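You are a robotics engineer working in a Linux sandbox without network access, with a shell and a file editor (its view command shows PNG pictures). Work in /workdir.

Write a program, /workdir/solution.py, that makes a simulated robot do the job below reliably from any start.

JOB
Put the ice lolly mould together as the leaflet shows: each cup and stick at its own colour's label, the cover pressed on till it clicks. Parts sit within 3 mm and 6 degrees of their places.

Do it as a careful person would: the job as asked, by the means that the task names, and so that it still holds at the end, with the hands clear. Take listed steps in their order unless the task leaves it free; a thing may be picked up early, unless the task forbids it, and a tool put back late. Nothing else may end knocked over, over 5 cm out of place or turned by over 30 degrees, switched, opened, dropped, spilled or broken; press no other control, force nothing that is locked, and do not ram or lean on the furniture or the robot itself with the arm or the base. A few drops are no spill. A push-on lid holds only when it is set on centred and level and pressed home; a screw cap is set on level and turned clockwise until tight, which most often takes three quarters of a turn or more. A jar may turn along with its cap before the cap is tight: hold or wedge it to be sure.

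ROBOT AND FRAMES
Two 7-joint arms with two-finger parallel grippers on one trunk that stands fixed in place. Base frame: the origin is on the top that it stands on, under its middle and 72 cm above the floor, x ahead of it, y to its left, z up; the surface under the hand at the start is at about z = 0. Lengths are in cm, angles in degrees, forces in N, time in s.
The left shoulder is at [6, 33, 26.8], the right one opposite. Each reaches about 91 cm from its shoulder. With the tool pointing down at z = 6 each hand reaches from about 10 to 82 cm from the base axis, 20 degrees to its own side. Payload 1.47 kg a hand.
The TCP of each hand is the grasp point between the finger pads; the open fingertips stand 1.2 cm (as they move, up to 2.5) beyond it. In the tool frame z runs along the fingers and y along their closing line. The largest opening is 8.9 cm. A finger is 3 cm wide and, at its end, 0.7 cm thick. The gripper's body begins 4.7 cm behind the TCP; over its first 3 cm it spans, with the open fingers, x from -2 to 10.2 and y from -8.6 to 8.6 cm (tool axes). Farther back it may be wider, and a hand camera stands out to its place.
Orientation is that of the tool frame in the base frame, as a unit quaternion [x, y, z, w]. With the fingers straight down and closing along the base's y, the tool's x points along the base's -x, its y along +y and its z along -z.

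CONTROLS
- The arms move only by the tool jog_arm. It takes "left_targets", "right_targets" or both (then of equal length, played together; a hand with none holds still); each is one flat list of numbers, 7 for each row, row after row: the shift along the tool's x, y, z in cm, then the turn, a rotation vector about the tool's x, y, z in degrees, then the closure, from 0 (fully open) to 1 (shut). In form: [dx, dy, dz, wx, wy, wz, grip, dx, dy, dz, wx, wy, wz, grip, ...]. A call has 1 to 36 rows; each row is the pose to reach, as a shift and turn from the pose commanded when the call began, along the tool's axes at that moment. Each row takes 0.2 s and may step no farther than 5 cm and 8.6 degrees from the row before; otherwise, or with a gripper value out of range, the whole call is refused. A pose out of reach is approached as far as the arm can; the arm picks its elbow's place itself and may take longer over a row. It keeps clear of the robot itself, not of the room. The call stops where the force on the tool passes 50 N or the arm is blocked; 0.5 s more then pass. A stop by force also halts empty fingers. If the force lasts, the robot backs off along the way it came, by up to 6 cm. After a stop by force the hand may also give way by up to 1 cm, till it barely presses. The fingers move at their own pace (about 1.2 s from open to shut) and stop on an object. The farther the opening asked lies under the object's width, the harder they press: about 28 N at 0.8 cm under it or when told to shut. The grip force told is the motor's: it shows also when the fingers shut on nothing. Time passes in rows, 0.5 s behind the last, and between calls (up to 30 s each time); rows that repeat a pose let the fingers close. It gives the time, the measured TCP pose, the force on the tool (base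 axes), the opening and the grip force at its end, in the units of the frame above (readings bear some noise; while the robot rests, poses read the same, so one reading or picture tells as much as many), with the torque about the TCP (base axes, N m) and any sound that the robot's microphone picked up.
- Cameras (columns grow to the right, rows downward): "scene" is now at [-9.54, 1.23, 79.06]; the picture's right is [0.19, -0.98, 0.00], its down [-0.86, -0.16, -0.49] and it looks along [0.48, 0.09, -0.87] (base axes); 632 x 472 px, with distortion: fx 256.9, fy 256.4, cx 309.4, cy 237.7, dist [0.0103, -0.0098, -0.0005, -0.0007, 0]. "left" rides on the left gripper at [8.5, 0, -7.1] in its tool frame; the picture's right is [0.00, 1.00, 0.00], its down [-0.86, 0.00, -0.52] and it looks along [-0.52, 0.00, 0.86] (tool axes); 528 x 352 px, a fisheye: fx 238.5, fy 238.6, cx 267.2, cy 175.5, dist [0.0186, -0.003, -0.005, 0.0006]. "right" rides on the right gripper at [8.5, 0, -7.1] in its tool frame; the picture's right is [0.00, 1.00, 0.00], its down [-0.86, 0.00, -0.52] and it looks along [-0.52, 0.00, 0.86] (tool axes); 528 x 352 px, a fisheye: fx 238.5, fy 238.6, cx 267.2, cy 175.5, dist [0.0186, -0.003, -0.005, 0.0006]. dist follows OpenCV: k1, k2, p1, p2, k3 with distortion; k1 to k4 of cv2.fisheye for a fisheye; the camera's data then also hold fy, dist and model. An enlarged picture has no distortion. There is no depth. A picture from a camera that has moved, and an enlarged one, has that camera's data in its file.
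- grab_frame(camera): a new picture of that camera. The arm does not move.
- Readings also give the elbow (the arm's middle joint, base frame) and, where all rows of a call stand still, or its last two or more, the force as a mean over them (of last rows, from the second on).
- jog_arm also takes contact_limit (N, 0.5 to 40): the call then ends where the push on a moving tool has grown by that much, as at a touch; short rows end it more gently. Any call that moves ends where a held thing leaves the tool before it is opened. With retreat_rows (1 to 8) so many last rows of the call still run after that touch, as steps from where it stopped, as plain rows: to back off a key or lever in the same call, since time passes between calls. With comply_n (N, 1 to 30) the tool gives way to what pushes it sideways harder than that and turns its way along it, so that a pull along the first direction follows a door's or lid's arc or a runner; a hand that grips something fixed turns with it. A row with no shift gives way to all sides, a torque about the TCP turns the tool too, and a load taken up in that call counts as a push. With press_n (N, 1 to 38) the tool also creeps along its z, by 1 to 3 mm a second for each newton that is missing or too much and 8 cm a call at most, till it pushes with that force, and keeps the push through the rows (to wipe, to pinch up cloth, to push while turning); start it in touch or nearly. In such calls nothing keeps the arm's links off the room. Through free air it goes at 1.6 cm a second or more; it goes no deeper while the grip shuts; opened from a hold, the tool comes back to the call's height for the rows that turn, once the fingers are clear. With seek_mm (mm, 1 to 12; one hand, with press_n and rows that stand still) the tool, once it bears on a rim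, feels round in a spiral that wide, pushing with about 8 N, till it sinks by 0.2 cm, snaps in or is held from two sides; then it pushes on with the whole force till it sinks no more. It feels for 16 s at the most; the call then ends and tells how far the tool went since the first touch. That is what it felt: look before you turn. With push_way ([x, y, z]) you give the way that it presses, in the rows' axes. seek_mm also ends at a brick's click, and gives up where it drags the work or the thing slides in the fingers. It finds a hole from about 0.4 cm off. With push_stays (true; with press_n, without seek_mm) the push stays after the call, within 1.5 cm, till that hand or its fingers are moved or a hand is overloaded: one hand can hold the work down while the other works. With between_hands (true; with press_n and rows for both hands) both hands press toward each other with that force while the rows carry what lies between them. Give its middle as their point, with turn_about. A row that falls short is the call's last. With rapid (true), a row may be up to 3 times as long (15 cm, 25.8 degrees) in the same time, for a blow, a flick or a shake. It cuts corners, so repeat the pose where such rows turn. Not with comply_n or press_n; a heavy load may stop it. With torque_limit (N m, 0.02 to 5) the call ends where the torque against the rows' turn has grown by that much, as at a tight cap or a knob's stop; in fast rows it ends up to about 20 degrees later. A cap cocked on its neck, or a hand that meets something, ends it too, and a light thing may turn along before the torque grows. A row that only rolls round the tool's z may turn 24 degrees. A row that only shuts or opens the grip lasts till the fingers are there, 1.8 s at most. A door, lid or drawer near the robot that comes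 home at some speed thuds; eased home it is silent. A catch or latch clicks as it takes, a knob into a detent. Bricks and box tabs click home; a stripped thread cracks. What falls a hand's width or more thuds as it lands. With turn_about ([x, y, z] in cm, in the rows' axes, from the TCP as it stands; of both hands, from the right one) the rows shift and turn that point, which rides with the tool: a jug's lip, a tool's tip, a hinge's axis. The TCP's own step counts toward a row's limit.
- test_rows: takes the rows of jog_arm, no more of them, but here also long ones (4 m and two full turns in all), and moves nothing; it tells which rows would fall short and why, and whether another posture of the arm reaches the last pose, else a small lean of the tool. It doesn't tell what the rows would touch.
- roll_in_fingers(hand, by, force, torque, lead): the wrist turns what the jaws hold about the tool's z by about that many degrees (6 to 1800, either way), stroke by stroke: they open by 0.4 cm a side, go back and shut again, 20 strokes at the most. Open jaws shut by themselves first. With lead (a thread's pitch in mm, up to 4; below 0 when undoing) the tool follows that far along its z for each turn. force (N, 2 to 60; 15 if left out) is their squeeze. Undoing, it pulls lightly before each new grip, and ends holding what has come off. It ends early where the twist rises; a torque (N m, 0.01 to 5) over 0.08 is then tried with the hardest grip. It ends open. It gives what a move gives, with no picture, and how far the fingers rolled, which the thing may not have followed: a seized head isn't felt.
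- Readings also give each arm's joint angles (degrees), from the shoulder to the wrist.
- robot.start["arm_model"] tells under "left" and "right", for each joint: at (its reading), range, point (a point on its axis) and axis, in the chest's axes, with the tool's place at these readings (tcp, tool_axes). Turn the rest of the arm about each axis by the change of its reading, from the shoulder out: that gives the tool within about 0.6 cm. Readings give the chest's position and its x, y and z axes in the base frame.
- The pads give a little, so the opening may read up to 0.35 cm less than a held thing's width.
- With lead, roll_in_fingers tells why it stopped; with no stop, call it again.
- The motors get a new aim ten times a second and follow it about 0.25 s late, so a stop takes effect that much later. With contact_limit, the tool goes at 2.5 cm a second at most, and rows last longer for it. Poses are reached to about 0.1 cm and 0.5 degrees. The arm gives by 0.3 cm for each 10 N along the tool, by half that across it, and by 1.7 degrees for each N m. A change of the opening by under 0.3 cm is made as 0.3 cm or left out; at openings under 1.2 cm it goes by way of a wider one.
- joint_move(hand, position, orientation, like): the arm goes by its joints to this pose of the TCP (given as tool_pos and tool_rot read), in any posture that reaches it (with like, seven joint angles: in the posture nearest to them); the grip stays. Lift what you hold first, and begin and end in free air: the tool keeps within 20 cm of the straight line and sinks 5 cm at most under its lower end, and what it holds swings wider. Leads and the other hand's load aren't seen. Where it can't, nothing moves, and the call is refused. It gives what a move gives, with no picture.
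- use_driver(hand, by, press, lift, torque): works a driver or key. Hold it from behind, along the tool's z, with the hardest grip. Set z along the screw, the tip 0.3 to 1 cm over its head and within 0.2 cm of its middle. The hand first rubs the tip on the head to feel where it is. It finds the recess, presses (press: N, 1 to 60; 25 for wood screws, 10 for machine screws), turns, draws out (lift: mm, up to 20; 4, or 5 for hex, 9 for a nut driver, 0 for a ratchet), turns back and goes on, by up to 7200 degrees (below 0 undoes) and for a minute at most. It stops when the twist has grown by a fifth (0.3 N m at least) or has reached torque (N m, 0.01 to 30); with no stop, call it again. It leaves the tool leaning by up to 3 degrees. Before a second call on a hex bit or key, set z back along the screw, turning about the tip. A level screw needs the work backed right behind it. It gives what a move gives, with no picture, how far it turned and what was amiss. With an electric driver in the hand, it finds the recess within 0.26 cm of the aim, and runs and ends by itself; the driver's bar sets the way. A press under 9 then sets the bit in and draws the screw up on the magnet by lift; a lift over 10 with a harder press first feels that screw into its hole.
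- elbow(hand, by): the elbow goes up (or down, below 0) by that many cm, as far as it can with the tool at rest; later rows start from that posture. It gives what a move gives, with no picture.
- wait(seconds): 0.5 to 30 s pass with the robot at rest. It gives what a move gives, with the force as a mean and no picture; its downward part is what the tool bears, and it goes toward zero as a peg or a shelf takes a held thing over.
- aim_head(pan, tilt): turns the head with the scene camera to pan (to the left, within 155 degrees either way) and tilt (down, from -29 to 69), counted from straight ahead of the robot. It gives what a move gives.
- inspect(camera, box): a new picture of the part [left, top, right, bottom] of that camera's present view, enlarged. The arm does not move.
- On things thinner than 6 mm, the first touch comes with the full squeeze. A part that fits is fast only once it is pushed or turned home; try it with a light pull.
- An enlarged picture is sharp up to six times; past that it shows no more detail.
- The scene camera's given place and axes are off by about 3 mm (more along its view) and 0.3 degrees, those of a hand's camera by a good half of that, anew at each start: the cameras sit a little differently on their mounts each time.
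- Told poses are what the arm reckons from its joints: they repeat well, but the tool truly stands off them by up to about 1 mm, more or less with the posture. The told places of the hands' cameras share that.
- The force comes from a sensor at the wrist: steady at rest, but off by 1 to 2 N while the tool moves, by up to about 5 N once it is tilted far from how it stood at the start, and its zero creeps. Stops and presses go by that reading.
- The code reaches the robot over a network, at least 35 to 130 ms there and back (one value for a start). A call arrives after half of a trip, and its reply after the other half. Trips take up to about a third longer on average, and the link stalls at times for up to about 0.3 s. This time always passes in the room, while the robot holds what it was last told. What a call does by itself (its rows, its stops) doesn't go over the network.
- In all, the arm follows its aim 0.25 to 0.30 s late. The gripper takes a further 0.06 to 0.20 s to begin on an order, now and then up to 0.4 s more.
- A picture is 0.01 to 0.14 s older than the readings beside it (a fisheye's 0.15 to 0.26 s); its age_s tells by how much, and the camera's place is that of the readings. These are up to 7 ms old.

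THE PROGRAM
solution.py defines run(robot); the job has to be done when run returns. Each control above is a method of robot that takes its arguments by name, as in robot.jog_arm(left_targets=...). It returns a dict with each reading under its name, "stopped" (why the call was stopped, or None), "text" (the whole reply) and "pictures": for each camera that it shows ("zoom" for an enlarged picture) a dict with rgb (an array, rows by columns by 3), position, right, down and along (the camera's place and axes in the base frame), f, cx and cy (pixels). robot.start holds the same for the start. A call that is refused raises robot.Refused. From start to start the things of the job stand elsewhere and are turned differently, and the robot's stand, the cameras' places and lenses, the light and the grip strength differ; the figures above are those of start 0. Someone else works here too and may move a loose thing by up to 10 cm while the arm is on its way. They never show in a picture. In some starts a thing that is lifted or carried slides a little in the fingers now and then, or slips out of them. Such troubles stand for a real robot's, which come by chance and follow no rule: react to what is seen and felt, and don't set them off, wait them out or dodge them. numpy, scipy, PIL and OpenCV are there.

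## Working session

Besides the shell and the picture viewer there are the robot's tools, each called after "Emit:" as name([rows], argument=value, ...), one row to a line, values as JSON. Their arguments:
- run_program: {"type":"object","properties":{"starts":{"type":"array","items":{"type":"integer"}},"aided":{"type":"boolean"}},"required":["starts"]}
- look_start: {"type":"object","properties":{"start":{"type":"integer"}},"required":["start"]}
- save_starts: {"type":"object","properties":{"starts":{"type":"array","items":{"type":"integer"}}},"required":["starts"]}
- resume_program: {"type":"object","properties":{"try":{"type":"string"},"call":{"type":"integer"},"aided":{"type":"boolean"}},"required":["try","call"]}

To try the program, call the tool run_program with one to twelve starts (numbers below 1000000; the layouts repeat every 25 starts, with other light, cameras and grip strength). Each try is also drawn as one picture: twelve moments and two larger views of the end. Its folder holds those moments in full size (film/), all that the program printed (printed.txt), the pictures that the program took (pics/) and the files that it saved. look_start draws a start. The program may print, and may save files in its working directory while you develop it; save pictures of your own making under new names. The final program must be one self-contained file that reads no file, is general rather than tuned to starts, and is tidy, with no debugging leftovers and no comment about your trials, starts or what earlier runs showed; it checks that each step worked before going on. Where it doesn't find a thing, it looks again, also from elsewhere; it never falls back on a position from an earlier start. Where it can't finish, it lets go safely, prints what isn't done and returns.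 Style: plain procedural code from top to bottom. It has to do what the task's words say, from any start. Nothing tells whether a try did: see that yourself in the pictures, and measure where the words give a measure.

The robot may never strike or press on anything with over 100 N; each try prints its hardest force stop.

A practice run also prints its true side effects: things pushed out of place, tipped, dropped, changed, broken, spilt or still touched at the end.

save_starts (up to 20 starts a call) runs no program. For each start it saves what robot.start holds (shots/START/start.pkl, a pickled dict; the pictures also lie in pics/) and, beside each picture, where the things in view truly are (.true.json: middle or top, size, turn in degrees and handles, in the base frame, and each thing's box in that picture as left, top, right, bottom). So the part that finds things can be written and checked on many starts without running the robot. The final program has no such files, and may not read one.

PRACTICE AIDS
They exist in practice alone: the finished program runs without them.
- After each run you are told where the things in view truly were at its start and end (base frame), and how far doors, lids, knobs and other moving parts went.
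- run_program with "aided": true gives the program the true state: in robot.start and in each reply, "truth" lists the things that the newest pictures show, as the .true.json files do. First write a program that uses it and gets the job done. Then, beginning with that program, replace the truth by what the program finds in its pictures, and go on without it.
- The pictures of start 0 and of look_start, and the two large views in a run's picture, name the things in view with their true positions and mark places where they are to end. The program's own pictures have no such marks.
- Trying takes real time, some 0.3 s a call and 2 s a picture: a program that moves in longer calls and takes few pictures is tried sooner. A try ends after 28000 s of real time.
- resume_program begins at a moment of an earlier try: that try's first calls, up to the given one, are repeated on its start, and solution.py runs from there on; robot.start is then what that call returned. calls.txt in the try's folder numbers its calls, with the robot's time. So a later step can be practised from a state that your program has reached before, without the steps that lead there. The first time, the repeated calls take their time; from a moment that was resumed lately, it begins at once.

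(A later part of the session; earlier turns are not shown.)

```bash
cd /workdir && cat src/p3_finding.py; cat tmp/wrap.py tmp/ed.py tmp/lg.sh tmp/dev.py tmp/gripframes.py
```

```text
# ---------------------------------------------------------------- finding things anywhere on the table

# The table's plane is searched on this grid.
CORNER, CELL = np.array([-25.0, -100.0]), 0.25
GRID = np.moveaxis(np.mgrid[:560, :800], 0, -1) * CELL + CORNER


def plan_view(picture, colour, height, stride=1):
    """A colour's map laid over the grid at this height, and where the picture covers the grid."""
    grid = GRID[::stride, ::stride]
    if (height, stride) not in picture:
        picture[height, stride] = project(picture, np.dstack([grid, np.full(grid.shape[:2], height)]))
    pixels = picture[height, stride]
    return read(tint(picture, colour), pixels), in_frame(picture, pixels)


def find_table(picture):
    """The table's far right corner, where the walls meet, as a pose whose x points through the far wall."""
    redness, covered = plan_view(picture, 'red', 0.0, 2)
    near = covered & (np.linalg.norm(GRID[::2, ::2] - [30, 0], axis=-1) < 40)
    wood = covered & (np.abs(redness - np.percentile(redness[near], 75)) < 0.09)
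    wood = cv2.morphologyEx(wood.astype(np.uint8), cv2.MORPH_OPEN, np.ones((7, 7)))
    _, patches, stats, _ = cv2.connectedComponentsWithStats(wood)
    points = GRID[::2, ::2][(patches > 0) & (stats[patches, 4] > 300)]

    def sharpness(yaw):
        along = points @ turn(z=yaw)[:2, :2] + np.random.default_rng(0).uniform(-0.25, 0.25, points.shape)
        return sum(np.square(np.diff(np.histogram(a, np.arange(-200, 200))[0])).sum() for a in along.T)

    yaw = max(np.arange(-90, 0), key=sharpness)
    facing = min(turn(z=yaw), turn(z=yaw + 90), key=lambda pose: np.ptp(points @ pose[:2, 0]))
    points = points @ facing[:2, :2]
    return facing @ shift(points[:, 0].max(), points[:, 1].min())


def straddles(corners, pitch=2.0):
    """Pairs of points just within and just beyond the edges of a flat face."""
    normal = np.cross(corners[1] - corners[0], corners[2] - corners[1])
    pairs = []
    for a, b in zip(corners, np.roll(corners, -1, 0)):
        outward = np.cross(b - a, normal) / np.linalg.norm(np.cross(b - a, normal))
        count = max(round(np.linalg.norm(b - a) / pitch), 1)
        pairs += [a + (b - a) * (k + 0.5) / count + np.outer([-0.7, 0.7], outward) for k in range(count)]
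    return np.array(pairs)


# For each large thing: the colour that sets it off, by how much, and where.
OUTLINES = {
    'leaflet': ('grey', 0.2, straddles(np.array([[-21, -9.5, 0], [21, -9.5, 0], [21, 5.3, 26.5], [-21, 5.3, 26.5]]), 4)),
    'rack': ('grey', 0.25, np.vstack([straddles(ring(12.0, 3.6, 0, RACK_TOP))]
                                     + [straddles(ring(1.43, 2.53, 0, RACK_TOP, x=x))[:, ::-1] for x in HOLES])),
    'cover': ('grey', 0.6, straddles(ring(11.7, 2.8, 0, COVER_TOP))),
    'stand': ('wood', 0.7, straddles(ring(10.5, 2.8, 0, STAND_TOP))),
}


def large_guesses(picture, kind):
    """The likeliest poses of a large thing, from the contrast along its outline."""
    colour, contrast, pairs = OUTLINES[kind]
    layers = {}
    for z in set(pairs[..., 2].round(1).ravel()):
        values, covered = plan_view(picture, colour, z, 2)
        layers[z] = np.pad(np.where(covered, values / contrast, np.nan), 60, constant_values=np.nan)
    rows, columns = GRID[::2, ::2].shape[:2]
    yaws, scores = np.arange(-180, 0, 3), []
    for yaw in yaws:
        cells = np.round(carry(turn(z=yaw), pairs)[..., :2] / (2 * CELL)).astype(int) + 60
        score = np.zeros((rows // 2, columns // 2), np.float32)
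        for cell, heights in zip(cells, pairs[..., 2].round(1)):
            inner, outer = (layers[z][i:i + rows:2, j:j + columns:2] for (i, j), z in zip(cell, heights))
            score += np.fmin(np.fmax(inner - outer, 0), 1)
        scores.append(score / len(pairs))
    scores, guesses = np.array(scores), []
    for _ in range(5):
        k, i, j = np.unravel_index(np.argmax(scores), scores.shape)
        guesses.append((scores[k, i, j], on_table(*GRID[4 * i, 4 * j], yaws[k])))
        scores[:, max(i - 2, 0):i + 3, max(j - 2, 0):j + 3] = 0
    return guesses


def resting(kind, tipped):
    """The pose in which a part that is tipped this way touches the table, with its middle over the origin."""
    points = carry(tipped, np.vstack([body['points'] for body in SHAPES[kind]['solids']]))
    return shift(*-(points.min(0) + points.max(0))[:2] / 2, -points[:, 2].min()) @ tipped


# How the coloured parts may rest: their kind, their pose, which of their solids show, and the turn that repeats it.
RESTS = [('cup', np.eye(4), slice(None), 180), ('cup', resting('cup', turn(x=180)), slice(None), 180),
         ('cup', resting('cup', turn(y=85.4)), slice(None), 360), ('cup', resting('cup', turn(x=84.1)), slice(None), 360),
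         ('stick', shift(z=STAND_TOP - BLADE), slice(0, 2), 180),
         ('stick', resting('stick', turn(y=-104.3)), slice(None), 360)]


def silhouette(picture, bodies, pose, centre, size):
    """A square of the grid round `centre` that shows what these solids hide of the table."""
    eye, canvas = picture['position'], np.zeros((size, size), np.uint8)
    for body in bodies:
        rays = carry(pose, body['points']) - eye
        cells = (eye[:2] + rays[:, :2] * eye[2] / np.maximum(-rays[:, 2:], 1) - centre) / CELL + (size - 1) / 2
        cv2.fillConvexPoly(canvas, cv2.convexHull(np.round(16 * cells[:, ::-1]).astype(np.int32)), 1, shift=4)
    return canvas


def small_guesses(picture, colour):
    """For each patch of a colour: how well the part that suits it best covers it, its kind and its pose."""
    values, covered = plan_view(picture, colour, 0.0)
    mask = cv2.morphologyEx((covered & (values > 0.4)).astype(np.uint8), cv2.MORPH_CLOSE, np.ones((3, 3)))
    count, patches, stats, centres = cv2.connectedComponentsWithStats(mask)
    eye, guesses = picture['position'], []
    for k in 1 + np.argsort(-stats[1:, 4])[:8]:
        if stats[k, 4] * CELL ** 2 < 7:
            break
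        size = int(np.clip(2 * stats[k, 2:4].max(), 60, 240))
        patch = cv2.getRectSubPix((patches == k).astype(np.float32), (size, size), tuple(centres[k]))
        centre, options = CORNER + CELL * centres[k, ::-1], []
        for kind, rest, shown, period in RESTS:
            nearer = 1 - carry(rest, SHAPES[kind]['solids'][0]['points']).mean(0)[2] / eye[2]
            for yaw in range(0, period, 12):
                pose = on_table(*eye[:2] + (centre - eye[:2]) * nearer, yaw) @ rest
                for _ in range(2):
                    drawn = silhouette(picture, SHAPES[kind]['solids'][shown], pose, centre, size)
                    sums = cv2.moments(drawn)
                    off = np.array([sums['m01'], sums['m10']]) / (sums['m00'] + 1e-6) - (size - 1) / 2
                    pose = shift(*-off * CELL * nearer) @ pose
                options.append((np.minimum(drawn, patch).sum() / np.maximum(drawn, patch).sum(), kind, pose))
        guesses.append(sorted(options, key=lambda option: -option[0]))
    return guesses

# ================= development wrapper =================
import pickle, time, traceback, builtins
_log = open('log.txt', 'w'); _frames = open('frames.pkl', 'wb'); _S = {'n': 0, 'pic': 0, 'truth': {}, 'last': None}
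def _say(*a): builtins.print(*a, file=_log, flush=True)
def print(*a): builtins.print(f"[{_S['n']}]", *a); _say('##', *a)
def _true(items):
    out = {}
    for t in items or []:
        w = t['name'].split(); kind = w[-1]
        name = (w[0] + ' ' + kind) if kind in ('cup', 'stick') else 'wood stand' if kind == 'stand' else kind
        out[name] = shift(*t['centre']) @ turn(z=t['yaw']) @ turn(y=-t['tilt']) @ shift(z=-t['size'][2] / 2)
        if t['tilt'] == 0: out[name][2, 3] = t['foot_top_z'][0]
    return out
def _d(p): return 'None' if p is None else f'({p[0,3]:.2f} {p[1,3]:.2f} {p[2,3]:.2f} yaw {heading(p[:3,0]):.1f} tilt {slope(p[:3,2]):.1f})'
def _err(name, pose):
    t = _S['truth'].get(name)
    if t is None or pose is None: return ''
    e = (pose @ shift(z=4.2))[:3, 3] - (t @ shift(z=4.2))[:3, 3] if kind_of(name) in ('cup', 'stick') else pose[:3, 3] - t[:3, 3]
    return f'err {e[0]:.2f} {e[1]:.2f} {e[2]:.2f} ang {apart(nearest_way_round(pose, t), t)[1]:.1f} truetilt {slope(t[:3,2]):.0f}'
_call = call
def call(control, **arguments):
    _S['n'] += 1; t0 = time.time(); r = _call(control, **arguments)
    if 'truth' in r and control in ('grab_frame', 'inspect'): _S['truth'] = _true(r['truth'])
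    hand = arguments.get('hand') or ('left' if 'left_targets' in arguments else 'right' if 'right_targets' in arguments else None)
    if hand:
        extra = ''
        if control == 'joint_move': extra = f"dq {np.abs(joints(hand) - arguments['like']).max():.0f}"
        if 'contact_limit' in arguments: extra = 'guarded'
        if control == 'joint_move':
            c = shift(*arguments['position']); c[:3, :3] = Rotation.from_quat(arguments['orientation']).as_matrix()
        else:
            row = arguments[hand + '_targets'][-7:]; c = _S.get(hand, tool(hand)) @ shift(*row[:3]) @ turn(*row[3:6])
        if r['stopped']: c = tool(hand)
        _S[hand] = c
        if apart(tool(hand), c)[0] > 0.15 or apart(tool(hand), c)[1] > 0.8: extra += f" off {(tool(hand) - c)[:3, 3].round(2)} {turn_of(tool(hand) @ inverse(c)).round(1)}"
        _say(f"{_S['n']} t{now['time_s']:.0f} {control} {hand} {_d(tool(hand))} w {width(hand)} F {now[hand + '_wrist_force']} q {joints(hand).round().astype(int).tolist()} {extra}",
             (r['stopped'] or '')[:70], [l for l in r['text'].splitlines() if l.startswith('heard')] or '')
    return r
_take = take_picture
def take_picture(camera, centre=None, radius=0.0):
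    p = _take(camera, centre, radius); _S['pic'] += 1
    _say(f"{_S['n']} picture #{_S['pic']} {camera} {'zoom' if centre is not None else 'wide'} f {p['f']:.0f}")
    q = {k: v for k, v in p.items() if k != 'rgb'}; q['png'] = cv2.imencode('.png', p['rgb'])[1]
    pickle.dump({'n': _S['n'], 'camera': camera, 'picture': q, 'things': things, 'loads': loads, 'mounted': mounted, 'places': places, 'lost': lost, 'sounds': sounds,
                 'now': {k: v for k, v in now.items() if k not in ('pictures',)}, 'truth': _S['truth'],
                 'rig': {k: v for k, v in rig.items() if k not in ('robot', 'lenses')}}, _frames); _frames.flush()
    return p
_locate = locate
def locate(picture, name):
    t0 = time.time(); _S['in'] = 1; pose, share = _locate(picture, name); _S['in'] = 0
    if share > 0.3 or name in _S['truth']: _say(f'      locate {name} {_d(pose)} share {share:.2f} {_err(name, pose)} {time.time() - t0:.1f}s')
    return pose, share
_refit = refit
def refit(picture, name, pose, reach):
    new, share = _refit(picture, name, pose, reach)
    if not _S.get('in'): _say(f'      refit {name} {_d(new)} share {share:.2f} moved {apart(new, pose)[0]:.2f} {apart(new, pose)[1]:.1f} {_err(name, new)}')
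    return new, share
_fit = fit
def fit(picture, shape, pose, frame, spread, colour=None, others=(), reach=0.6):
    new, share = _fit(picture, shape, pose, frame, spread, colour, others, reach)
    if spread[0] != 3:
        step = inverse(pose) @ new
        _say(f'      fit {colour} {_d(new)} share {share:.2f} step {step[:3,3].round(2)} {turn_of(step).round(1)}', _err(_S.get('name'), new))
    return new, share
def _wrap(fn):
    f = globals()[fn]
    def g(*a):
        if fn == 'mount': _S['name'] = a[0]
        _say(f'--- {fn}', *[x for x in a if isinstance(x, str)]); return f(*a)
    globals()[fn] = g
for _f in ('mount', 'pick_up', 'hand_over', 'put_in', 'set_down', 'survey', 'press_cover', 'check_place', 'find_places', 'check_grip'): _wrap(_f)
_run = run
def run(robot):
    t0 = time.time(); _S['truth'] = _true(robot.start.get('truth'))
    pickle.dump(robot.start, open('start.pkl', 'wb'))
    try: _run(robot)
    except Exception: _say(traceback.format_exc()); print('CRASH', traceback.format_exc().splitlines()[-1])
    _say('places', {k: v[0, 3] for k, v in places.items()})
    print('mounted', len(mounted), 'pictures', _S['pic'], 'real', round(time.time() - t0), 'sim', now['time_s'])
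def sub(f,a,b):
    f={'1':'src/p1_shapes.py','2':'src/p2_vision.py','3':'src/p3_finding.py','4':'src/p4_arms.py','5':'src/p5_looking.py','6':'src/p6_task.py'}.get(f,f)
    s=open('/workdir/'+f).read(); assert s.count(a)==1,(f,a,s.count(a)); open('/workdir/'+f,'w').write(s.replace(a,b))
#!/bin/sh
# lg.sh run pattern lines [skip]
grep -m1 -B${4:-0} -A$3 -- "$2" /workdir/runs/$1*/log.txt | cut -c1-250 | sed 's/ truetilt 0//; s/stopped in row \([0-9]*\) ([a-z ]*): the force on the tool changed.*/TOUCH row \1/; s/ *$//'
import sys,json,pickle,glob,time,os
sys.path.insert(0,'/workdir/tmp')
for f in sorted(glob.glob('/workdir/src/p[0-9]*.py')): exec(compile(open(f).read(),f,'exec'))
from cam import load, rectify
def truth_things(s):
    T={}
    for c in ['scene','left','right']:
        for t in json.load(open(f'/workdir/shots/{s}/pics/000_{c}.true.json'))['things']: T[t['name']]=t
    return true_poses(T.values())
def true_poses(things):
    out={}
    for t in things:
        w=t['name'].split(); kind=w[-1]; name=(w[0]+' '+kind) if kind in('cup','stick') else 'wood stand' if kind=='stand' else kind
        out[name]=shift(*t['centre'])@turn(z=t['yaw'])@turn(y=-t['tilt'])@shift(z=-t['size'][2]/2)
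        if t['tilt']==0: out[name][2,3]=t['foot_top_z'][0]
    return out
def start_of(s): return pickle.load(open(f'/workdir/shots/{s}/start.pkl','rb'))
def draw_hulls(im,pic,shape,pose,col=(0,255,255),k=1):
    for s in shape['solids']:
        px=(project(pic,carry(pose,s['points']))+.5)*k-.5
        cv2.polylines(im,[np.round(cv2.convexHull(px.astype(np.float32))*16).astype(np.int32)],True,col,1,cv2.LINE_AA,4)
    for l in shape['loops']:
        cv2.polylines(im,[np.round(((project(pic,carry(pose,l))+.5)*k-.5)*16).astype(np.int32)],True,col,1,cv2.LINE_AA,4)
def montage(ims,n,out='/workdir/tmp/a.png'):
    h=max(i.shape[0] for i in ims); w=max(i.shape[1] for i in ims); o=[]
    for i in ims:
        c=np.zeros((h,w,3),np.uint8); c[:i.shape[0],:i.shape[1]]=i; o.append(c)
    while len(o)%n: o.append(o[0]*0)
    cv2.imwrite(out,np.vstack([np.hstack(o[i:i+n]) for i in range(0,len(o),n)])[...,::-1])
def show_fit(pic,shape,pose,colour=None,others=(),k=1):
    im=cv2.resize(pic['rgb'],None,fx=k,fy=k,interpolation=cv2.INTER_CUBIC)
    pts,out,rim=edge_points(pic,shape,pose,others)
    if len(pts)==0: return im
    px=project(pic,carry(pose,pts)); n=project(pic,carry(pose,pts+.01*out))-px; n/=np.linalg.norm(n,axis=1,keepdims=True)
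    off,cl=edge_offsets(pic,px,n,3,colour,rim)
    for p,o,c,nn in zip(px,off,cl,n):
        col=(0,255,255) if abs(o)<1.5 and c>.3 else (255,0,0) if c>.3 else (0,0,255)
        cv2.circle(im,tuple(np.round(((p+.5)*k-.5)*16).astype(int)),16,col,-1,cv2.LINE_AA,4)
    return im
def tool_of(pic):
    R=np.stack([pic['right'],pic['down'],pic['along']],1); C=np.array([[0,1,0],[-.8557,0,-.5175],[-.5175,0,.8557]]).T
    T=np.eye(4); T[:3,:3]=R@C.T; T[:3,3]=pic['position']-T[:3,:3]@[8.5,0,-7.1]; return T
def desc(p): return f'{np.round(p[:3,3],2)} yaw {heading(p[:3,0]):.2f} tilt {slope(p[:3,2]):.2f}'
def frames(run):
    out=[]; f=open(glob.glob(f'/workdir/runs/{run}*/frames.pkl')[0],'rb')
    while True:
        try: d=pickle.load(f)
        except Exception: break
        d['picture']['rgb']=cv2.imdecode(d['picture'].pop('png'),1); out.append(d)
    return out
def restore(d):
    for g,k in ((things,'things'),(loads,'loads'),(places,'places'),(now,'now'),(rig,'rig')):
        g.clear(); g.update(d[k])
    mounted[:]=d['mounted']; lost.clear(); lost.update(d['lost']); sounds[:]=d['sounds']
    return d['picture']
exec(open('/workdir/tmp/dev.py').read())
np.set_printoptions(precision=2,suppress=True,linewidth=200)
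import re
def grip_frames(run):
    F=frames(run); L=open(glob.glob(f'/workdir/runs/{run}/log.txt')[0]).read()
    return [F[int(k)-1] for k in re.findall(r'check_grip \w+\n\d+ picture #(\d+)',L)]
if __name__=='__main__':
  for s in (2,3,5,6,7,8,9,10,11,12,13,14):
    rows={}
    for d in grip_frames(f'015_start{s}'):
        p=restore(d); hand=d['camera']; name,held=loads[hand]; sh=SHAPES[kind_of(name)]; oth=[(hand_shape(width(hand)), tool(hand))]
        pads=tool(hand)@shift(z=1.5)
        pose,share=fit(p,sh,tool(hand)@held,pads,[0.15, 0.3, 0.15, 0.3, .3, 1],colour_of(name),oth,.5)
        dy=(inverse(tool(hand))@pose@inverse(held)@shift(z=1.5))[:3,3]-[0,0,1.5]
        f,fs=fit(p,finger_shape(width(hand)),tool(hand),tool(hand),[.3,.3,.3,.02,.02,.02],'dark',[(sh,pose)],.5)
        rows.setdefault(hand,[]).append(f"{kind_of(name)[:2]} {dy[1]:.2f}/{(inverse(tool(hand))@f)[1,3]:.2f}")
    for h in rows: print(s,h,rig[h]['offset'],' | '.join(rows[h]))
```

```bash
cd /workdir && cat tmp/smoke.py tmp/fake.py; ls runs | tail -30; nproc; free -g
```

```text
exec(open('/workdir/tmp/dev.py').read())
# vision smoke test on recorded scene zooms: every thing's best sighting against the truth
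for run in sys.argv[1:]:
    F=frames(run); p=restore(F[0]); T=F[3]['truth'] | F[0]['truth']|F[1]['truth']|F[2]['truth']; best={}
    for d in F[:3]:
        for name in ['rack',*PARTS,'wood stand']:
            pose,share=locate(d['picture'],name)
            if share>best.get(name,(SURE,))[0]: best[name]=(share,pose); things[name]=pose
    print(run,' '.join(f"{n[0]+kind_of(n)[:2]}:{best[n][0]:.2f}/{apart(best[n][1]@shift(z=4),T[n]@shift(z=4))[0]:.1f}" if n in best and n in T else f'{n}:{n in best}/{n in T}' for n in ['rack',*PARTS,'wood stand']))
exec(open('/workdir/tmp/dev.py').read())
np.set_printoptions(precision=1,suppress=True,linewidth=200)
def put(hand,q):
    p=links(rig[hand],q[None])[0,7]
    now[hand+'_joint angles']=list(q); now[hand+'_tool_pos']=list(p[:3,3]); now[hand+'_tool_rot']=Rotation.from_matrix(p[:3,:3]).as_quat(); rig[hand]['aim']=p
stat={'calls':0,'room':9}
def travel(hand,goal):
    r=route(hand,goal); put(hand,goal); stat['calls']+=sum(1+int((np.abs(b-a)/[45,45,45,45,70,70,180]).max()) for a,b in zip(r,r[1:]))
    if len(r)>4: print('   long route',hand,len(r))
def slide(hand,goal,pace=2,**k):
    if hand in loads and k:
        low=carry(goal@loads[hand][1],np.vstack([b['points'] for b in SHAPES[kind_of(loads[hand][0])]['solids']]))[:,2].min()
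        if low<0: goal=shift(z=-low)@goal
    q=joints(hand)[None]; a=tool(hand)
    for g in np.linspace(a,goal,4)[1:] if apart(a,goal)[1]<3 else [goal]:
        u,_,vt=np.linalg.svd(g[:3,:3]); g=g.copy(); g[:3,:3]=u@vt
        q,ok=solve(rig[hand],q,g[None],10)
    if not ok[0]: print('   slide not ok',hand,q,goal[:3,3])
    put(hand,q[0]); stat['calls']+=1
    room=clearance(hand,q,width(hand))[0][0]
    if room<0: print('   arm room',hand,room)
    return {'stopped':None}
def set_opening(hand,w): now[hand+'_grip_width']=float(np.clip(w,0,OPEN))
def close_on(hand,name,grip,across):
    now[hand+'_grip_width']=across; rig[hand]['holding']=across; loads[hand]=name,inverse(grip)
    log.append(f"{name}:{hand[0]}{slope(-tool(hand)[:3,2]):.0f}"+('' if across==TOP_GRIPS[kind_of(name)][0][1] else f'/{across}')+('F' if joints(hand)[5]<0 else '')+(f"[{tool(other(hand))[:3,2]}]" if len(loads)>1 else ''))
take_picture=lambda *a:None
sight=lambda p,n:True
look_round=lambda p,n:None
refit=lambda p,n,pose,r:(pose,1)
check_grip=lambda h:None
fit=lambda p,s,pose,*a,**k:(pose,1)
check_place=lambda p,n:None
has_clicked=lambda:True
def survey(n): lost.discard(n)
if os.path.exists('/workdir/tmp/fake_extra.py'): exec(open('/workdir/tmp/fake_extra.py').read())
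for s in [int(a) for a in sys.argv[1:]] or range(25):
    st=start_of(s); now.clear(); now.update(st); things.clear(); things.update({k:v for k,v in truth_things(s).items() if k!='stand'}); loads.clear(); mounted.clear(); lost.clear()
    if s==6: things['purple stick']=on_table(0.5,-17,-139)@shift(z=.6)
    rig.update(random=np.random.default_rng(0),table=find_table(st['pictures']['scene']),setbacks=0)
    for h in HANDS: rig[h]=model_arm(h); rig[h]['aim']=tool(h)
    places['cover']=shift(z=7)
    for c,x in zip(('orange','green','purple','yellow'),HOLES): places[c+' cup']=shift(x,0,.8); places[c+' stick']=shift(x,0,3.75)
    log=[]; t0=time.time(); stat['calls']=0
    for h in HANDS: park(h)
    for n in PARTS:
        if n not in things: print('   unknown',n); continue
        try: persist(mount,n)
        except Setback as e: print('   FAIL',n,e); loads.clear()
    print(s,' '.join(log).replace(' cup','C').replace(' stick','S').replace('yellow','y').replace('purple','p').replace('green','g').replace('orange','o'),stat['calls'],round(time.time()-t0),flush=True)
012_start4
012_start5
012_start6
012_start7
012_start8
013_start6
014_start10
014_start11
014_start12
014_start13
014_start14
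014_start2
014_start3
014_start5
014_start6
014_start7
014_start8
014_start9
015_start10
015_start11
015_start12
015_start13
015_start14
015_start2
015_start3
015_start5
015_start6
015_start7
015_start8
015_start9
2
               total        used        free      shared  buff/cache   available
Mem:               3           0           3           0           0           3
Swap:              0           0           0
```

```bash
cd /workdir && cat runs/015_start*/printed.txt | cut -c1-200; tmp/lg.sh 015_start7 "mount cover" 90 | cut -c1-200
```

```text
[10] Trying again: the rack is not where it was.
[211] mounted 9 pictures 62 real 468 sim 345.1
[95] Trying again: the orange cup stopped 5.9 cm short of its place.
[158] Trying again: joint_move was refused: it found no way there; nothing moved.
[241] mounted 9 pictures 64 real 507 sim 391.6
[209] mounted 9 pictures 60 real 440 sim 336.9
[27] Trying again: the yellow cup has to be gripped anew to reach its place.
[260] mounted 9 pictures 64 real 542 sim 457.2
[209] mounted 9 pictures 58 real 441 sim 338.0
[181] Trying again: joint_move was refused: it found no way there; nothing moved.
[182] Trying again: joint_move was refused: it found no way there; nothing moved.
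[183] Trying again: joint_move was refused: it found no way there; nothing moved.
[233] mounted 9 pictures 59 real 492 sim 388.6
[87] Trying again: the orange cup has slipped out of the fingers.
[109] Trying again: the orange cup has to be gripped anew to pass it on.
[268] mounted 9 pictures 71 real 596 sim 464.0
[40] Trying again: the purple cup has slipped out of the fingers.
[57] Trying again: joint_move was refused: it found no way there; nothing moved.
[63] Trying again: joint_move was refused: it found no way there; nothing moved.
[292] mounted 9 pictures 71 real 616 sim 500.0
[141] Trying again: the yellow stick stopped 5.4 cm short of its place.
[222] Trying again: the orange stick does not sit in its place.
[228] mounted 9 pictures 62 real 490 sim 378.0
[22] Trying again: the yellow cup has slipped out of the fingers.
[125] Trying again: the cover stopped 1.9 cm short of its place.
[130] Trying again: the rack has been moved.
[137] Trying again: the cover stopped 2.2 cm short of its place.
[142] Trying again: the rack has been moved.
[145] Trying again: the rack is not where it was.
[155] Trying again: the cover stopped 2.2 cm short of its place.
[163] Trying again: the cover stopped 1.9 cm short of its place.
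[278] mounted 9 pictures 89 real 608 sim 435.7
[186] Trying again: the green stick has slipped out of the fingers.
[256] mounted 9 pictures 64 real 536 sim 425.0
[63] Trying again: the green cup has slipped out of the fingers.
[196] Trying again: joint_move was refused: it found no way there; nothing moved.
[261] mounted 9 pictures 69 real 555 sim 437.4
--- mount cover
--- pick_up cover
110 t190 joint_move left (17.57 16.13 16.79 yaw -99.5 tilt 160.1) w 7.42 F [0.3, -0.6, -1.1] q [49, -39, 17, 158, -2, 75, -38] dq 0
111 t190 jog_arm left (17.58 16.13 16.78 yaw -99.6 tilt 160.1) w 7.42 F [0.1, -1.1, -1.0] q [49, -38, 17, 158, -2, 75, -38]
112 picture #36 left wide f 238
      locate cover (18.07 16.80 -0.02 yaw -99.6 tilt 0.0) share 0.82 err 0.27 -0.10 -0.02 ang 0.4 1.1s
      locate rack (37.00 15.83 0.14 yaw -90.5 tilt 0.0) share 0.68 err 0.40 -0.27 0.14 ang 0.5 1.3s
113 t193 jog_arm left (18.05 16.24 13.00 yaw -99.6 tilt 160.0) w 7.42 F [0.2, -0.5, -0.6] q [48, -34, 18, 162, -2, 67, -37]
114 picture #37 left zoom f 334
      refit cover (18.11 16.75 -0.05 yaw -99.6 tilt 0.1) share 0.92 moved 0.07 0.1 err 0.31 -0.15 -0.05 ang 0.4
115 t194 jog_arm left (18.03 16.26 13.01 yaw -99.6 tilt 160.1) w 7.42 F [0.1, -0.7, -0.7] q [48, -34, 18, 162, -2, 67, -37]
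116 t198 jog_arm left (18.08 16.25 3.23 yaw -99.6 tilt 160.0) w 7.42 F [0.5, -0.7, -0.9] q [43, -14, 22, 168, -9, 42, -28] guarded
117 t200 jog_arm left (18.08 16.24 3.24 yaw -99.6 tilt 160.0) w 5.61 F [0.0, -0.7, -0.1] q [43, -14, 22, 168, -9, 42, -28]
118 t202 jog_arm left (18.12 16.26 17.82 yaw -99.6 tilt 160.2) w 5.61 F [0.0, -0.8, -1.8] q [48, -39, 16, 157, -2, 77, -39]
--- put_in left
119 t204 joint_move left (27.75 15.66 17.83 yaw -90.4 tilt 159.9) w 5.61 F [0.0, -0.4, -1.4] q [37, -23, 11, 147, -10, 71, -39] dq 1
--- check_grip left
120 picture #38 left zoom f 221
      fit None (27.96 16.28 14.56 yaw -90.0 tilt 0.3) share 0.94 step [-0.07  0.2   0.  ] [ 0.3 -0.1  0.4] err 0.16 -0.02 0.06 ang 0.3
121 picture #39 left wide f 238
      locate rack (36.75 16.04 0.12 yaw -90.2 tilt 0.0) share 0.94 err 0.15 -0.06 0.12 ang 0.8 0.5s
122 picture #40 left zoom f 190
      refit rack (36.69 16.11 0.08 yaw -90.6 tilt 0.0) share 0.89 moved 0.10 0.3 err 0.09 0.01 0.08 ang 0.4
123 t207 jog_arm left (36.45 15.49 17.81 yaw -90.8 tilt 159.8) w 5.61 F [0.2, -0.9, -1.5] q [32, -10, 7, 135, -16, 68, -44]
124 t209 jog_arm left (36.44 15.47 13.84 yaw -90.8 tilt 159.8) w 5.61 F [0.2, -0.8, -1.4] q [32, -6, 7, 138, -17, 61, -42] guarded
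125 t211 jog_arm left (36.48 15.48 12.27 yaw -90.8 tilt 159.8) w 5.61 F [0.0, -0.7, -1.2] q [32, -4, 7, 139, -18, 59, -41] guarded TOUCH row 8
## Trying again: the cover stopped 1.9 cm short of its place.
126 t212 jog_arm left (36.46 15.51 17.85 yaw -90.8 tilt 159.8) w 5.61 F [-0.1, -0.5, -1.8] q [32, -10, 7, 135, -16, 68, -44]
--- mount cover
--- put_in left
127 t215 joint_move left (27.56 15.66 17.79 yaw -91.0 tilt 159.9) w 5.61 F [0.4, -0.4, -1.8] q [34, -23, 14, 147, -9, 71, -40] dq 0
--- check_grip left
128 picture #41 left zoom f 218
      fit None (27.76 16.26 14.54 yaw -90.6 tilt 0.2) share 0.93 step [0.02 0.   0.02] [ 0.  -0.3 -0.1] err 0.16 -0.04 0.04 ang 0.5
129 picture #42 left wide f 238
      locate rack (36.56 15.69 0.16 yaw -90.4 tilt 0.0) share 0.78 err 0.16 -0.41 0.16 ang 0.6 1.0s
130 picture #43 left zoom f 188
      refit rack (36.52 15.72 0.20 yaw -90.4 tilt 0.1) share 0.52 moved 0.07 0.1 err 0.12 -0.38 0.20 ang 0.6
## Trying again: the rack has been moved.
--- mount cover
--- put_in left
131 t219 joint_move left (45.25 14.93 17.70 yaw -90.9 tilt 159.6) w 5.61 F [0.0, -0.6, -1.8] q [40, 4, -7, 120, -18, 68, -49] dq 8
--- check_grip left
132 picture #44 left zoom f 218
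      fit None (45.43 15.55 14.46 yaw -90.5 tilt 0.0) share 0.91 step [-0.01 -0.01  0.01] [-0.  -0.1 -0.1] err 0.23 0.05 0.06 ang 0.5
133 picture #45 left wide f 238
      locate rack (36.83 15.74 0.16 yaw -90.7 tilt 0.0) share 1.00 err 0.43 -0.36 0.16 ang 0.3 0.5s
134 picture #46 left zoom f 189
      refit rack (36.79 15.72 0.17 yaw -90.4 tilt 0.0) share 0.57 moved 0.05 0.3 err 0.39 -0.38 0.17 ang 0.6
135 t222 jog_arm left (36.65 15.02 17.77 yaw -90.8 tilt 159.8) w 5.61 F [0.3, -0.6, -1.4] q [49, -8, -9, 134, -18, 69, -42]
136 t224 jog_arm left (36.63 15.09 13.84 yaw -90.8 tilt 159.7) w 5.61 F [-0.2, -0.7, -1.5] q [48, -5, -9, 137, -18, 62, -40] guarded
137 t226 jog_arm left (36.64 15.11 12.65 yaw -90.8 tilt 159.7) w 5.61 F [0.0, -0.3, -1.6] q [48, -4, -9, 138, -19, 60, -40] guarded TOUCH row 6
## Trying again: the cover stopped 2.2 cm short of its place.
138 t227 jog_arm left (36.61 15.09 17.83 yaw -90.8 tilt 159.8) w 5.61 F [0.2, -0.8, -1.6] q [48, -9, -8, 134, -18, 69, -42]
--- mount cover
--- put_in left
139 t228 joint_move left (45.65 15.01 17.71 yaw -90.7 tilt 159.7) w 5.61 F [-0.4, -0.4, -2.1] q [44, 5, -11, 120, -17, 68, -50] dq 2
--- check_grip left
140 picture #47 left zoom f 218
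      fit None (45.83 15.62 14.47 yaw -90.5 tilt 0.4) share 0.93 step [ 0.    0.01 -0.  ] [-0.  -0.3 -0.2] err 0.23 0.02 0.07 ang 0.7
141 picture #48 left wide f 238
      locate rack (36.92 15.45 0.17 yaw -90.2 tilt 0.0) share 0.78 err 0.42 -0.45 0.17 ang 0.8 0.3s
142 picture #49 left zoom f 188
      refit rack (36.89 15.40 0.20 yaw -90.3 tilt 0.0) share 0.53 moved 0.06 0.1 err 0.39 -0.50 0.20 ang 0.7
## Trying again: the rack has been moved.
--- mount cover
--- put_in left
143 t230 joint_move left (45.76 14.75 17.67 yaw -90.5 tilt 159.1) w 5.61 F [0.2, -0.7, -1.4] q [44, 6, -11, 119, -17, 68, -49] dq 4
--- check_grip left
144 picture #50 left zoom f 218
      fit None (45.90 15.38 14.47 yaw -90.1 tilt 0.1) share 0.90 step [ 0.01 -0.04  0.04] [ 0.  -0.1  0.2] err 0.20 -0.02 0.07 ang 0.2
145 picture #51 left wide f 238
      locate rack (37.05 14.27 0.20 yaw -92.3 tilt 0.0) share 0.53 err 0.55 -1.63 0.20 ang 1.3 0.3s
## Trying again: the rack is not where it was.
--- mount cover
--- survey rack
146 picture #52 scene zoom f 690
      locate rack (36.49 15.75 0.01 yaw -90.5 tilt 0.0) share 0.84 err -0.01 -0.15 0.01 ang 0.5 0.7s
      locate yellow stick (37.01 -9.04 0.56 yaw 120.3 tilt 0.0) share 1.00 err 0.11 -0.34 -0.04 ang 0.7 0.2s
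      locate purple stick (34.69 -26.19 2.73 yaw -112.6 tilt 104.3) share 0.92 err -0.02 -0.50 -0.01 ang 0.7 truetilt 104 0.2s
      locate green stick (34.27 -4.70 0.62 yaw 120.9 tilt 0.0) share 0.93 err -0.14 -0.30 0.02 ang 0.1 0.2s
      locate orange stick (39.63 -13.37 0.56 yaw 120.0 tilt 0.0) share 0.98 err 0.13 -0.36 -0.04 ang 1.0 0.1s
      locate wood stand (38.16 -11.19 0.01 yaw -59.0 tilt 0.0) share 0.76 err -0.04 -0.29 0.01 ang 0.0 0.3s
147 picture #53 scene zoom f 678
      locate rack (36.48 15.82 0.01 yaw -90.5 tilt 0.0) share 0.91 err -0.02 -0.08 0.01 ang 0.5 1.5s
      locate yellow stick (37.00 -9.03 0.59 yaw 120.3 tilt 0.0) share 1.00 err 0.10 -0.33 -0.01 ang 0.7 0.6s
      locate purple stick (34.63 -26.11 2.72 yaw -108.9 tilt 104.3) share 0.95 err 0.17 -0.51 -0.01 ang 3.1 truetilt 104 0.2s
      locate green stick (34.27 -4.69 0.61 yaw 120.4 tilt 0.0) share 0.91 err -0.13 -0.29 0.01 ang 0.6 0.5s
      locate orange stick (39.63 -13.36 0.55 yaw 119.4 tilt 0.0) share 0.94 err 0.13 -0.36 -0.05 ang 1.6 0.3s
      locate wood stand (38.16 -11.15 0.01 yaw -59.0 tilt 0.0) share 0.75 err -0.04 -0.25 0.01 ang 0.0 0.5s
148 picture #54 scene zoom f 735
```

```bash
cd /workdir && for r in 015_start11 015_start2 015_start5 015_start9; do echo == $r; grep -B3 -A4 "was refused" runs/$r/log.txt | grep -v "fit\|locate" | cut -c1-150; grep -n -i -B1 -A1 "refus" runs/$r/calls.txt | cut -c1-330 | head -12; done
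```

```text
== 015_start11
155 t248 joint_move left (47.64 28.37 41.22 yaw 49.2 tilt 169.8) w 3.0 F [0.0, 0.2, -0.1] q [10, -18, -3, 108, -1, 80, 56] dq 0  
156 t250 joint_move left (40.39 37.42 62.89 yaw 64.8 tilt 160.0) w 3.0 F [0.4, 0.6, 0.0] q [-4, -16, -2, 69, -1, 108, 57] dq 1  
157 t251 joint_move left (22.73 39.12 74.04 yaw 80.4 tilt 150.1) w 3.0 F [1.2, 0.7, 0.2] q [-19, -13, 0, 27, -1, 136, 57] dq 3  
## Trying again: joint_move was refused: it found no way there; nothing moved.
--- mount purple stick
--- pick_up purple stick
159 t255 joint_move right (16.95 -22.40 68.10 yaw 169.6 tilt 169.6) w 8.88 F [1.1, 0.2, -0.1] q [7, -13, 24, 31, 0, 151, -139] dq 3  
160 t257 joint_move right (7.49 -20.56 64.68 yaw -171.7 tilt 165.8) w 8.88 F [-0.3, -1.0, 0.2] q [12, -10, 46, 32, 4, 167, -129] dq 7  
== 015_start2
179 t296 jog_arm right (33.11 -7.42 3.15 yaw -79.7 tilt 179.7) w 1.29 F [-0.3, -0.3, 0.3] q [40, 5, 4, 149, -1, 25, 124]   
180 t299 jog_arm right (33.08 -7.37 17.78 yaw -79.7 tilt 179.7) w 1.29 F [-0.1, -0.4, 0.1] q [42, -15, 1, 141, 0, 54, 123]   
--- hand_over right
## Trying again: joint_move was refused: it found no way there; nothing moved.
--- mount green stick
--- hand_over right
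## Trying again: joint_move was refused: it found no way there; nothing moved.
--- mount green stick
--- hand_over right
## Trying again: joint_move was refused: it found no way there; nothing moved.
--- mount green stick
--- hand_over right
184 t309 joint_move right (26.87 -5.14 18.70 yaw 24.0 tilt 138.4) w 1.29 F [0.1, -0.5, -0.1] q [47, -11, -16, 140, 38, 71, -5] dq 2  
185 t313 joint_move right (31.71 -0.09 29.68 yaw 114.9 tilt 97.6) w 1.29 F [0.0, -0.4, -0.1] q [46, -6, -29, 139, 76, 89, -134] dq 1  
== 015_start5
55 t98 jog_arm left (51.80 27.98 3.73 yaw 168.5 tilt 159.8) w 3.27 F [0.2, 0.5, 0.3] q [125, -25, -129, 140, -73, 13, -131]   
56 t100 jog_arm left (51.77 27.98 18.62 yaw 168.5 tilt 159.9) w 3.27 F [0.2, 0.3, -0.3] q [77, -29, -70, 140, -44, 37, -154]   
--- hand_over left
## Trying again: joint_move was refused: it found no way there; nothing moved.
--- mount purple cup
--- hand_over left
58 t104 joint_move left (41.49 15.84 18.04 yaw -102.5 tilt 147.5) w 3.27 F [-0.4, 1.2, -0.1] q [77, -28, -64, 144, 10, 45, -93] dq 1  
59 t106 joint_move left (35.42 4.05 25.81 yaw -10.6 tilt 109.1) w 3.27 F [-0.5, 1.7, 0.7] q [77, -27, -58, 148, 64, 55, -32] dq 1  
60 t109 joint_move left (38.47 -0.77 36.21 yaw -95.2 tilt 75.8) w 3.27 F [-0.4, 2.1, 1.1] q [78, -27, -53, 152, 117, 63, 30] dq 1  
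61 t110 jog_arm right (23.74 -32.99 73.96 yaw 146.2 tilt 149.9) w 7.47 F [0.1, -1.0, -0.2] q [8, -16, 0, 31, -6, 135, -148]   
62 t112 joint_move right (28.18 -15.25 69.69 yaw -175.4 tilt 157.2) w 7.47 F [-1.2, -0.6, -0.7] q [5, -12, 22, 43, 5, 125, -154] dq 2  
## Trying again: joint_move was refused: it found no way there; nothing moved.
--- mount purple cup
--- hand_over left
64 t114 joint_move right (23.84 -33.08 73.98 yaw 146.1 tilt 150.0) w 7.47 F [0.1, -0.8, -0.5] q [-2, -15, 0, 30, 2, 135, -151] dq 2  
65 t116 joint_move left (33.40 2.10 37.94 yaw -90.0 tilt 74.7) w 3.27 F [-0.4, 1.9, 1.5] q [46, -22, -31, 154, 101, 86, 40] dq 1  
== 015_start9
194 t327 jog_arm left (24.39 -37.99 17.73 yaw -110.6 tilt 165.0) w 1.29 F [-0.3, -0.4, -0.8] q [69, 50, 7, 56, 4, 63, -39]   
--- hand_over left
195 t331 joint_move left (50.72 18.76 62.35 yaw -24.2 tilt 156.4) w 1.29 F [-0.6, 0.2, -0.9] q [39, 16, -19, 32, -12, 115, -7] dq 3  
## Trying again: joint_move was refused: it found no way there; nothing moved.
--- mount purple stick
--- hand_over left
197 t335 joint_move left (48.22 12.56 40.23 yaw -1.6 tilt 154.9) w 1.29 F [0.1, -0.5, -0.6] q [27, 19, -14, 64, 21, 117, 19] dq 3  
198 t336 joint_move left (42.02 8.63 31.08 yaw 41.3 tilt 105.8) w 1.29 F [-0.1, 0.2, 0.4] q [19, 22, -16, 97, 56, 120, 44] dq 0  
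```

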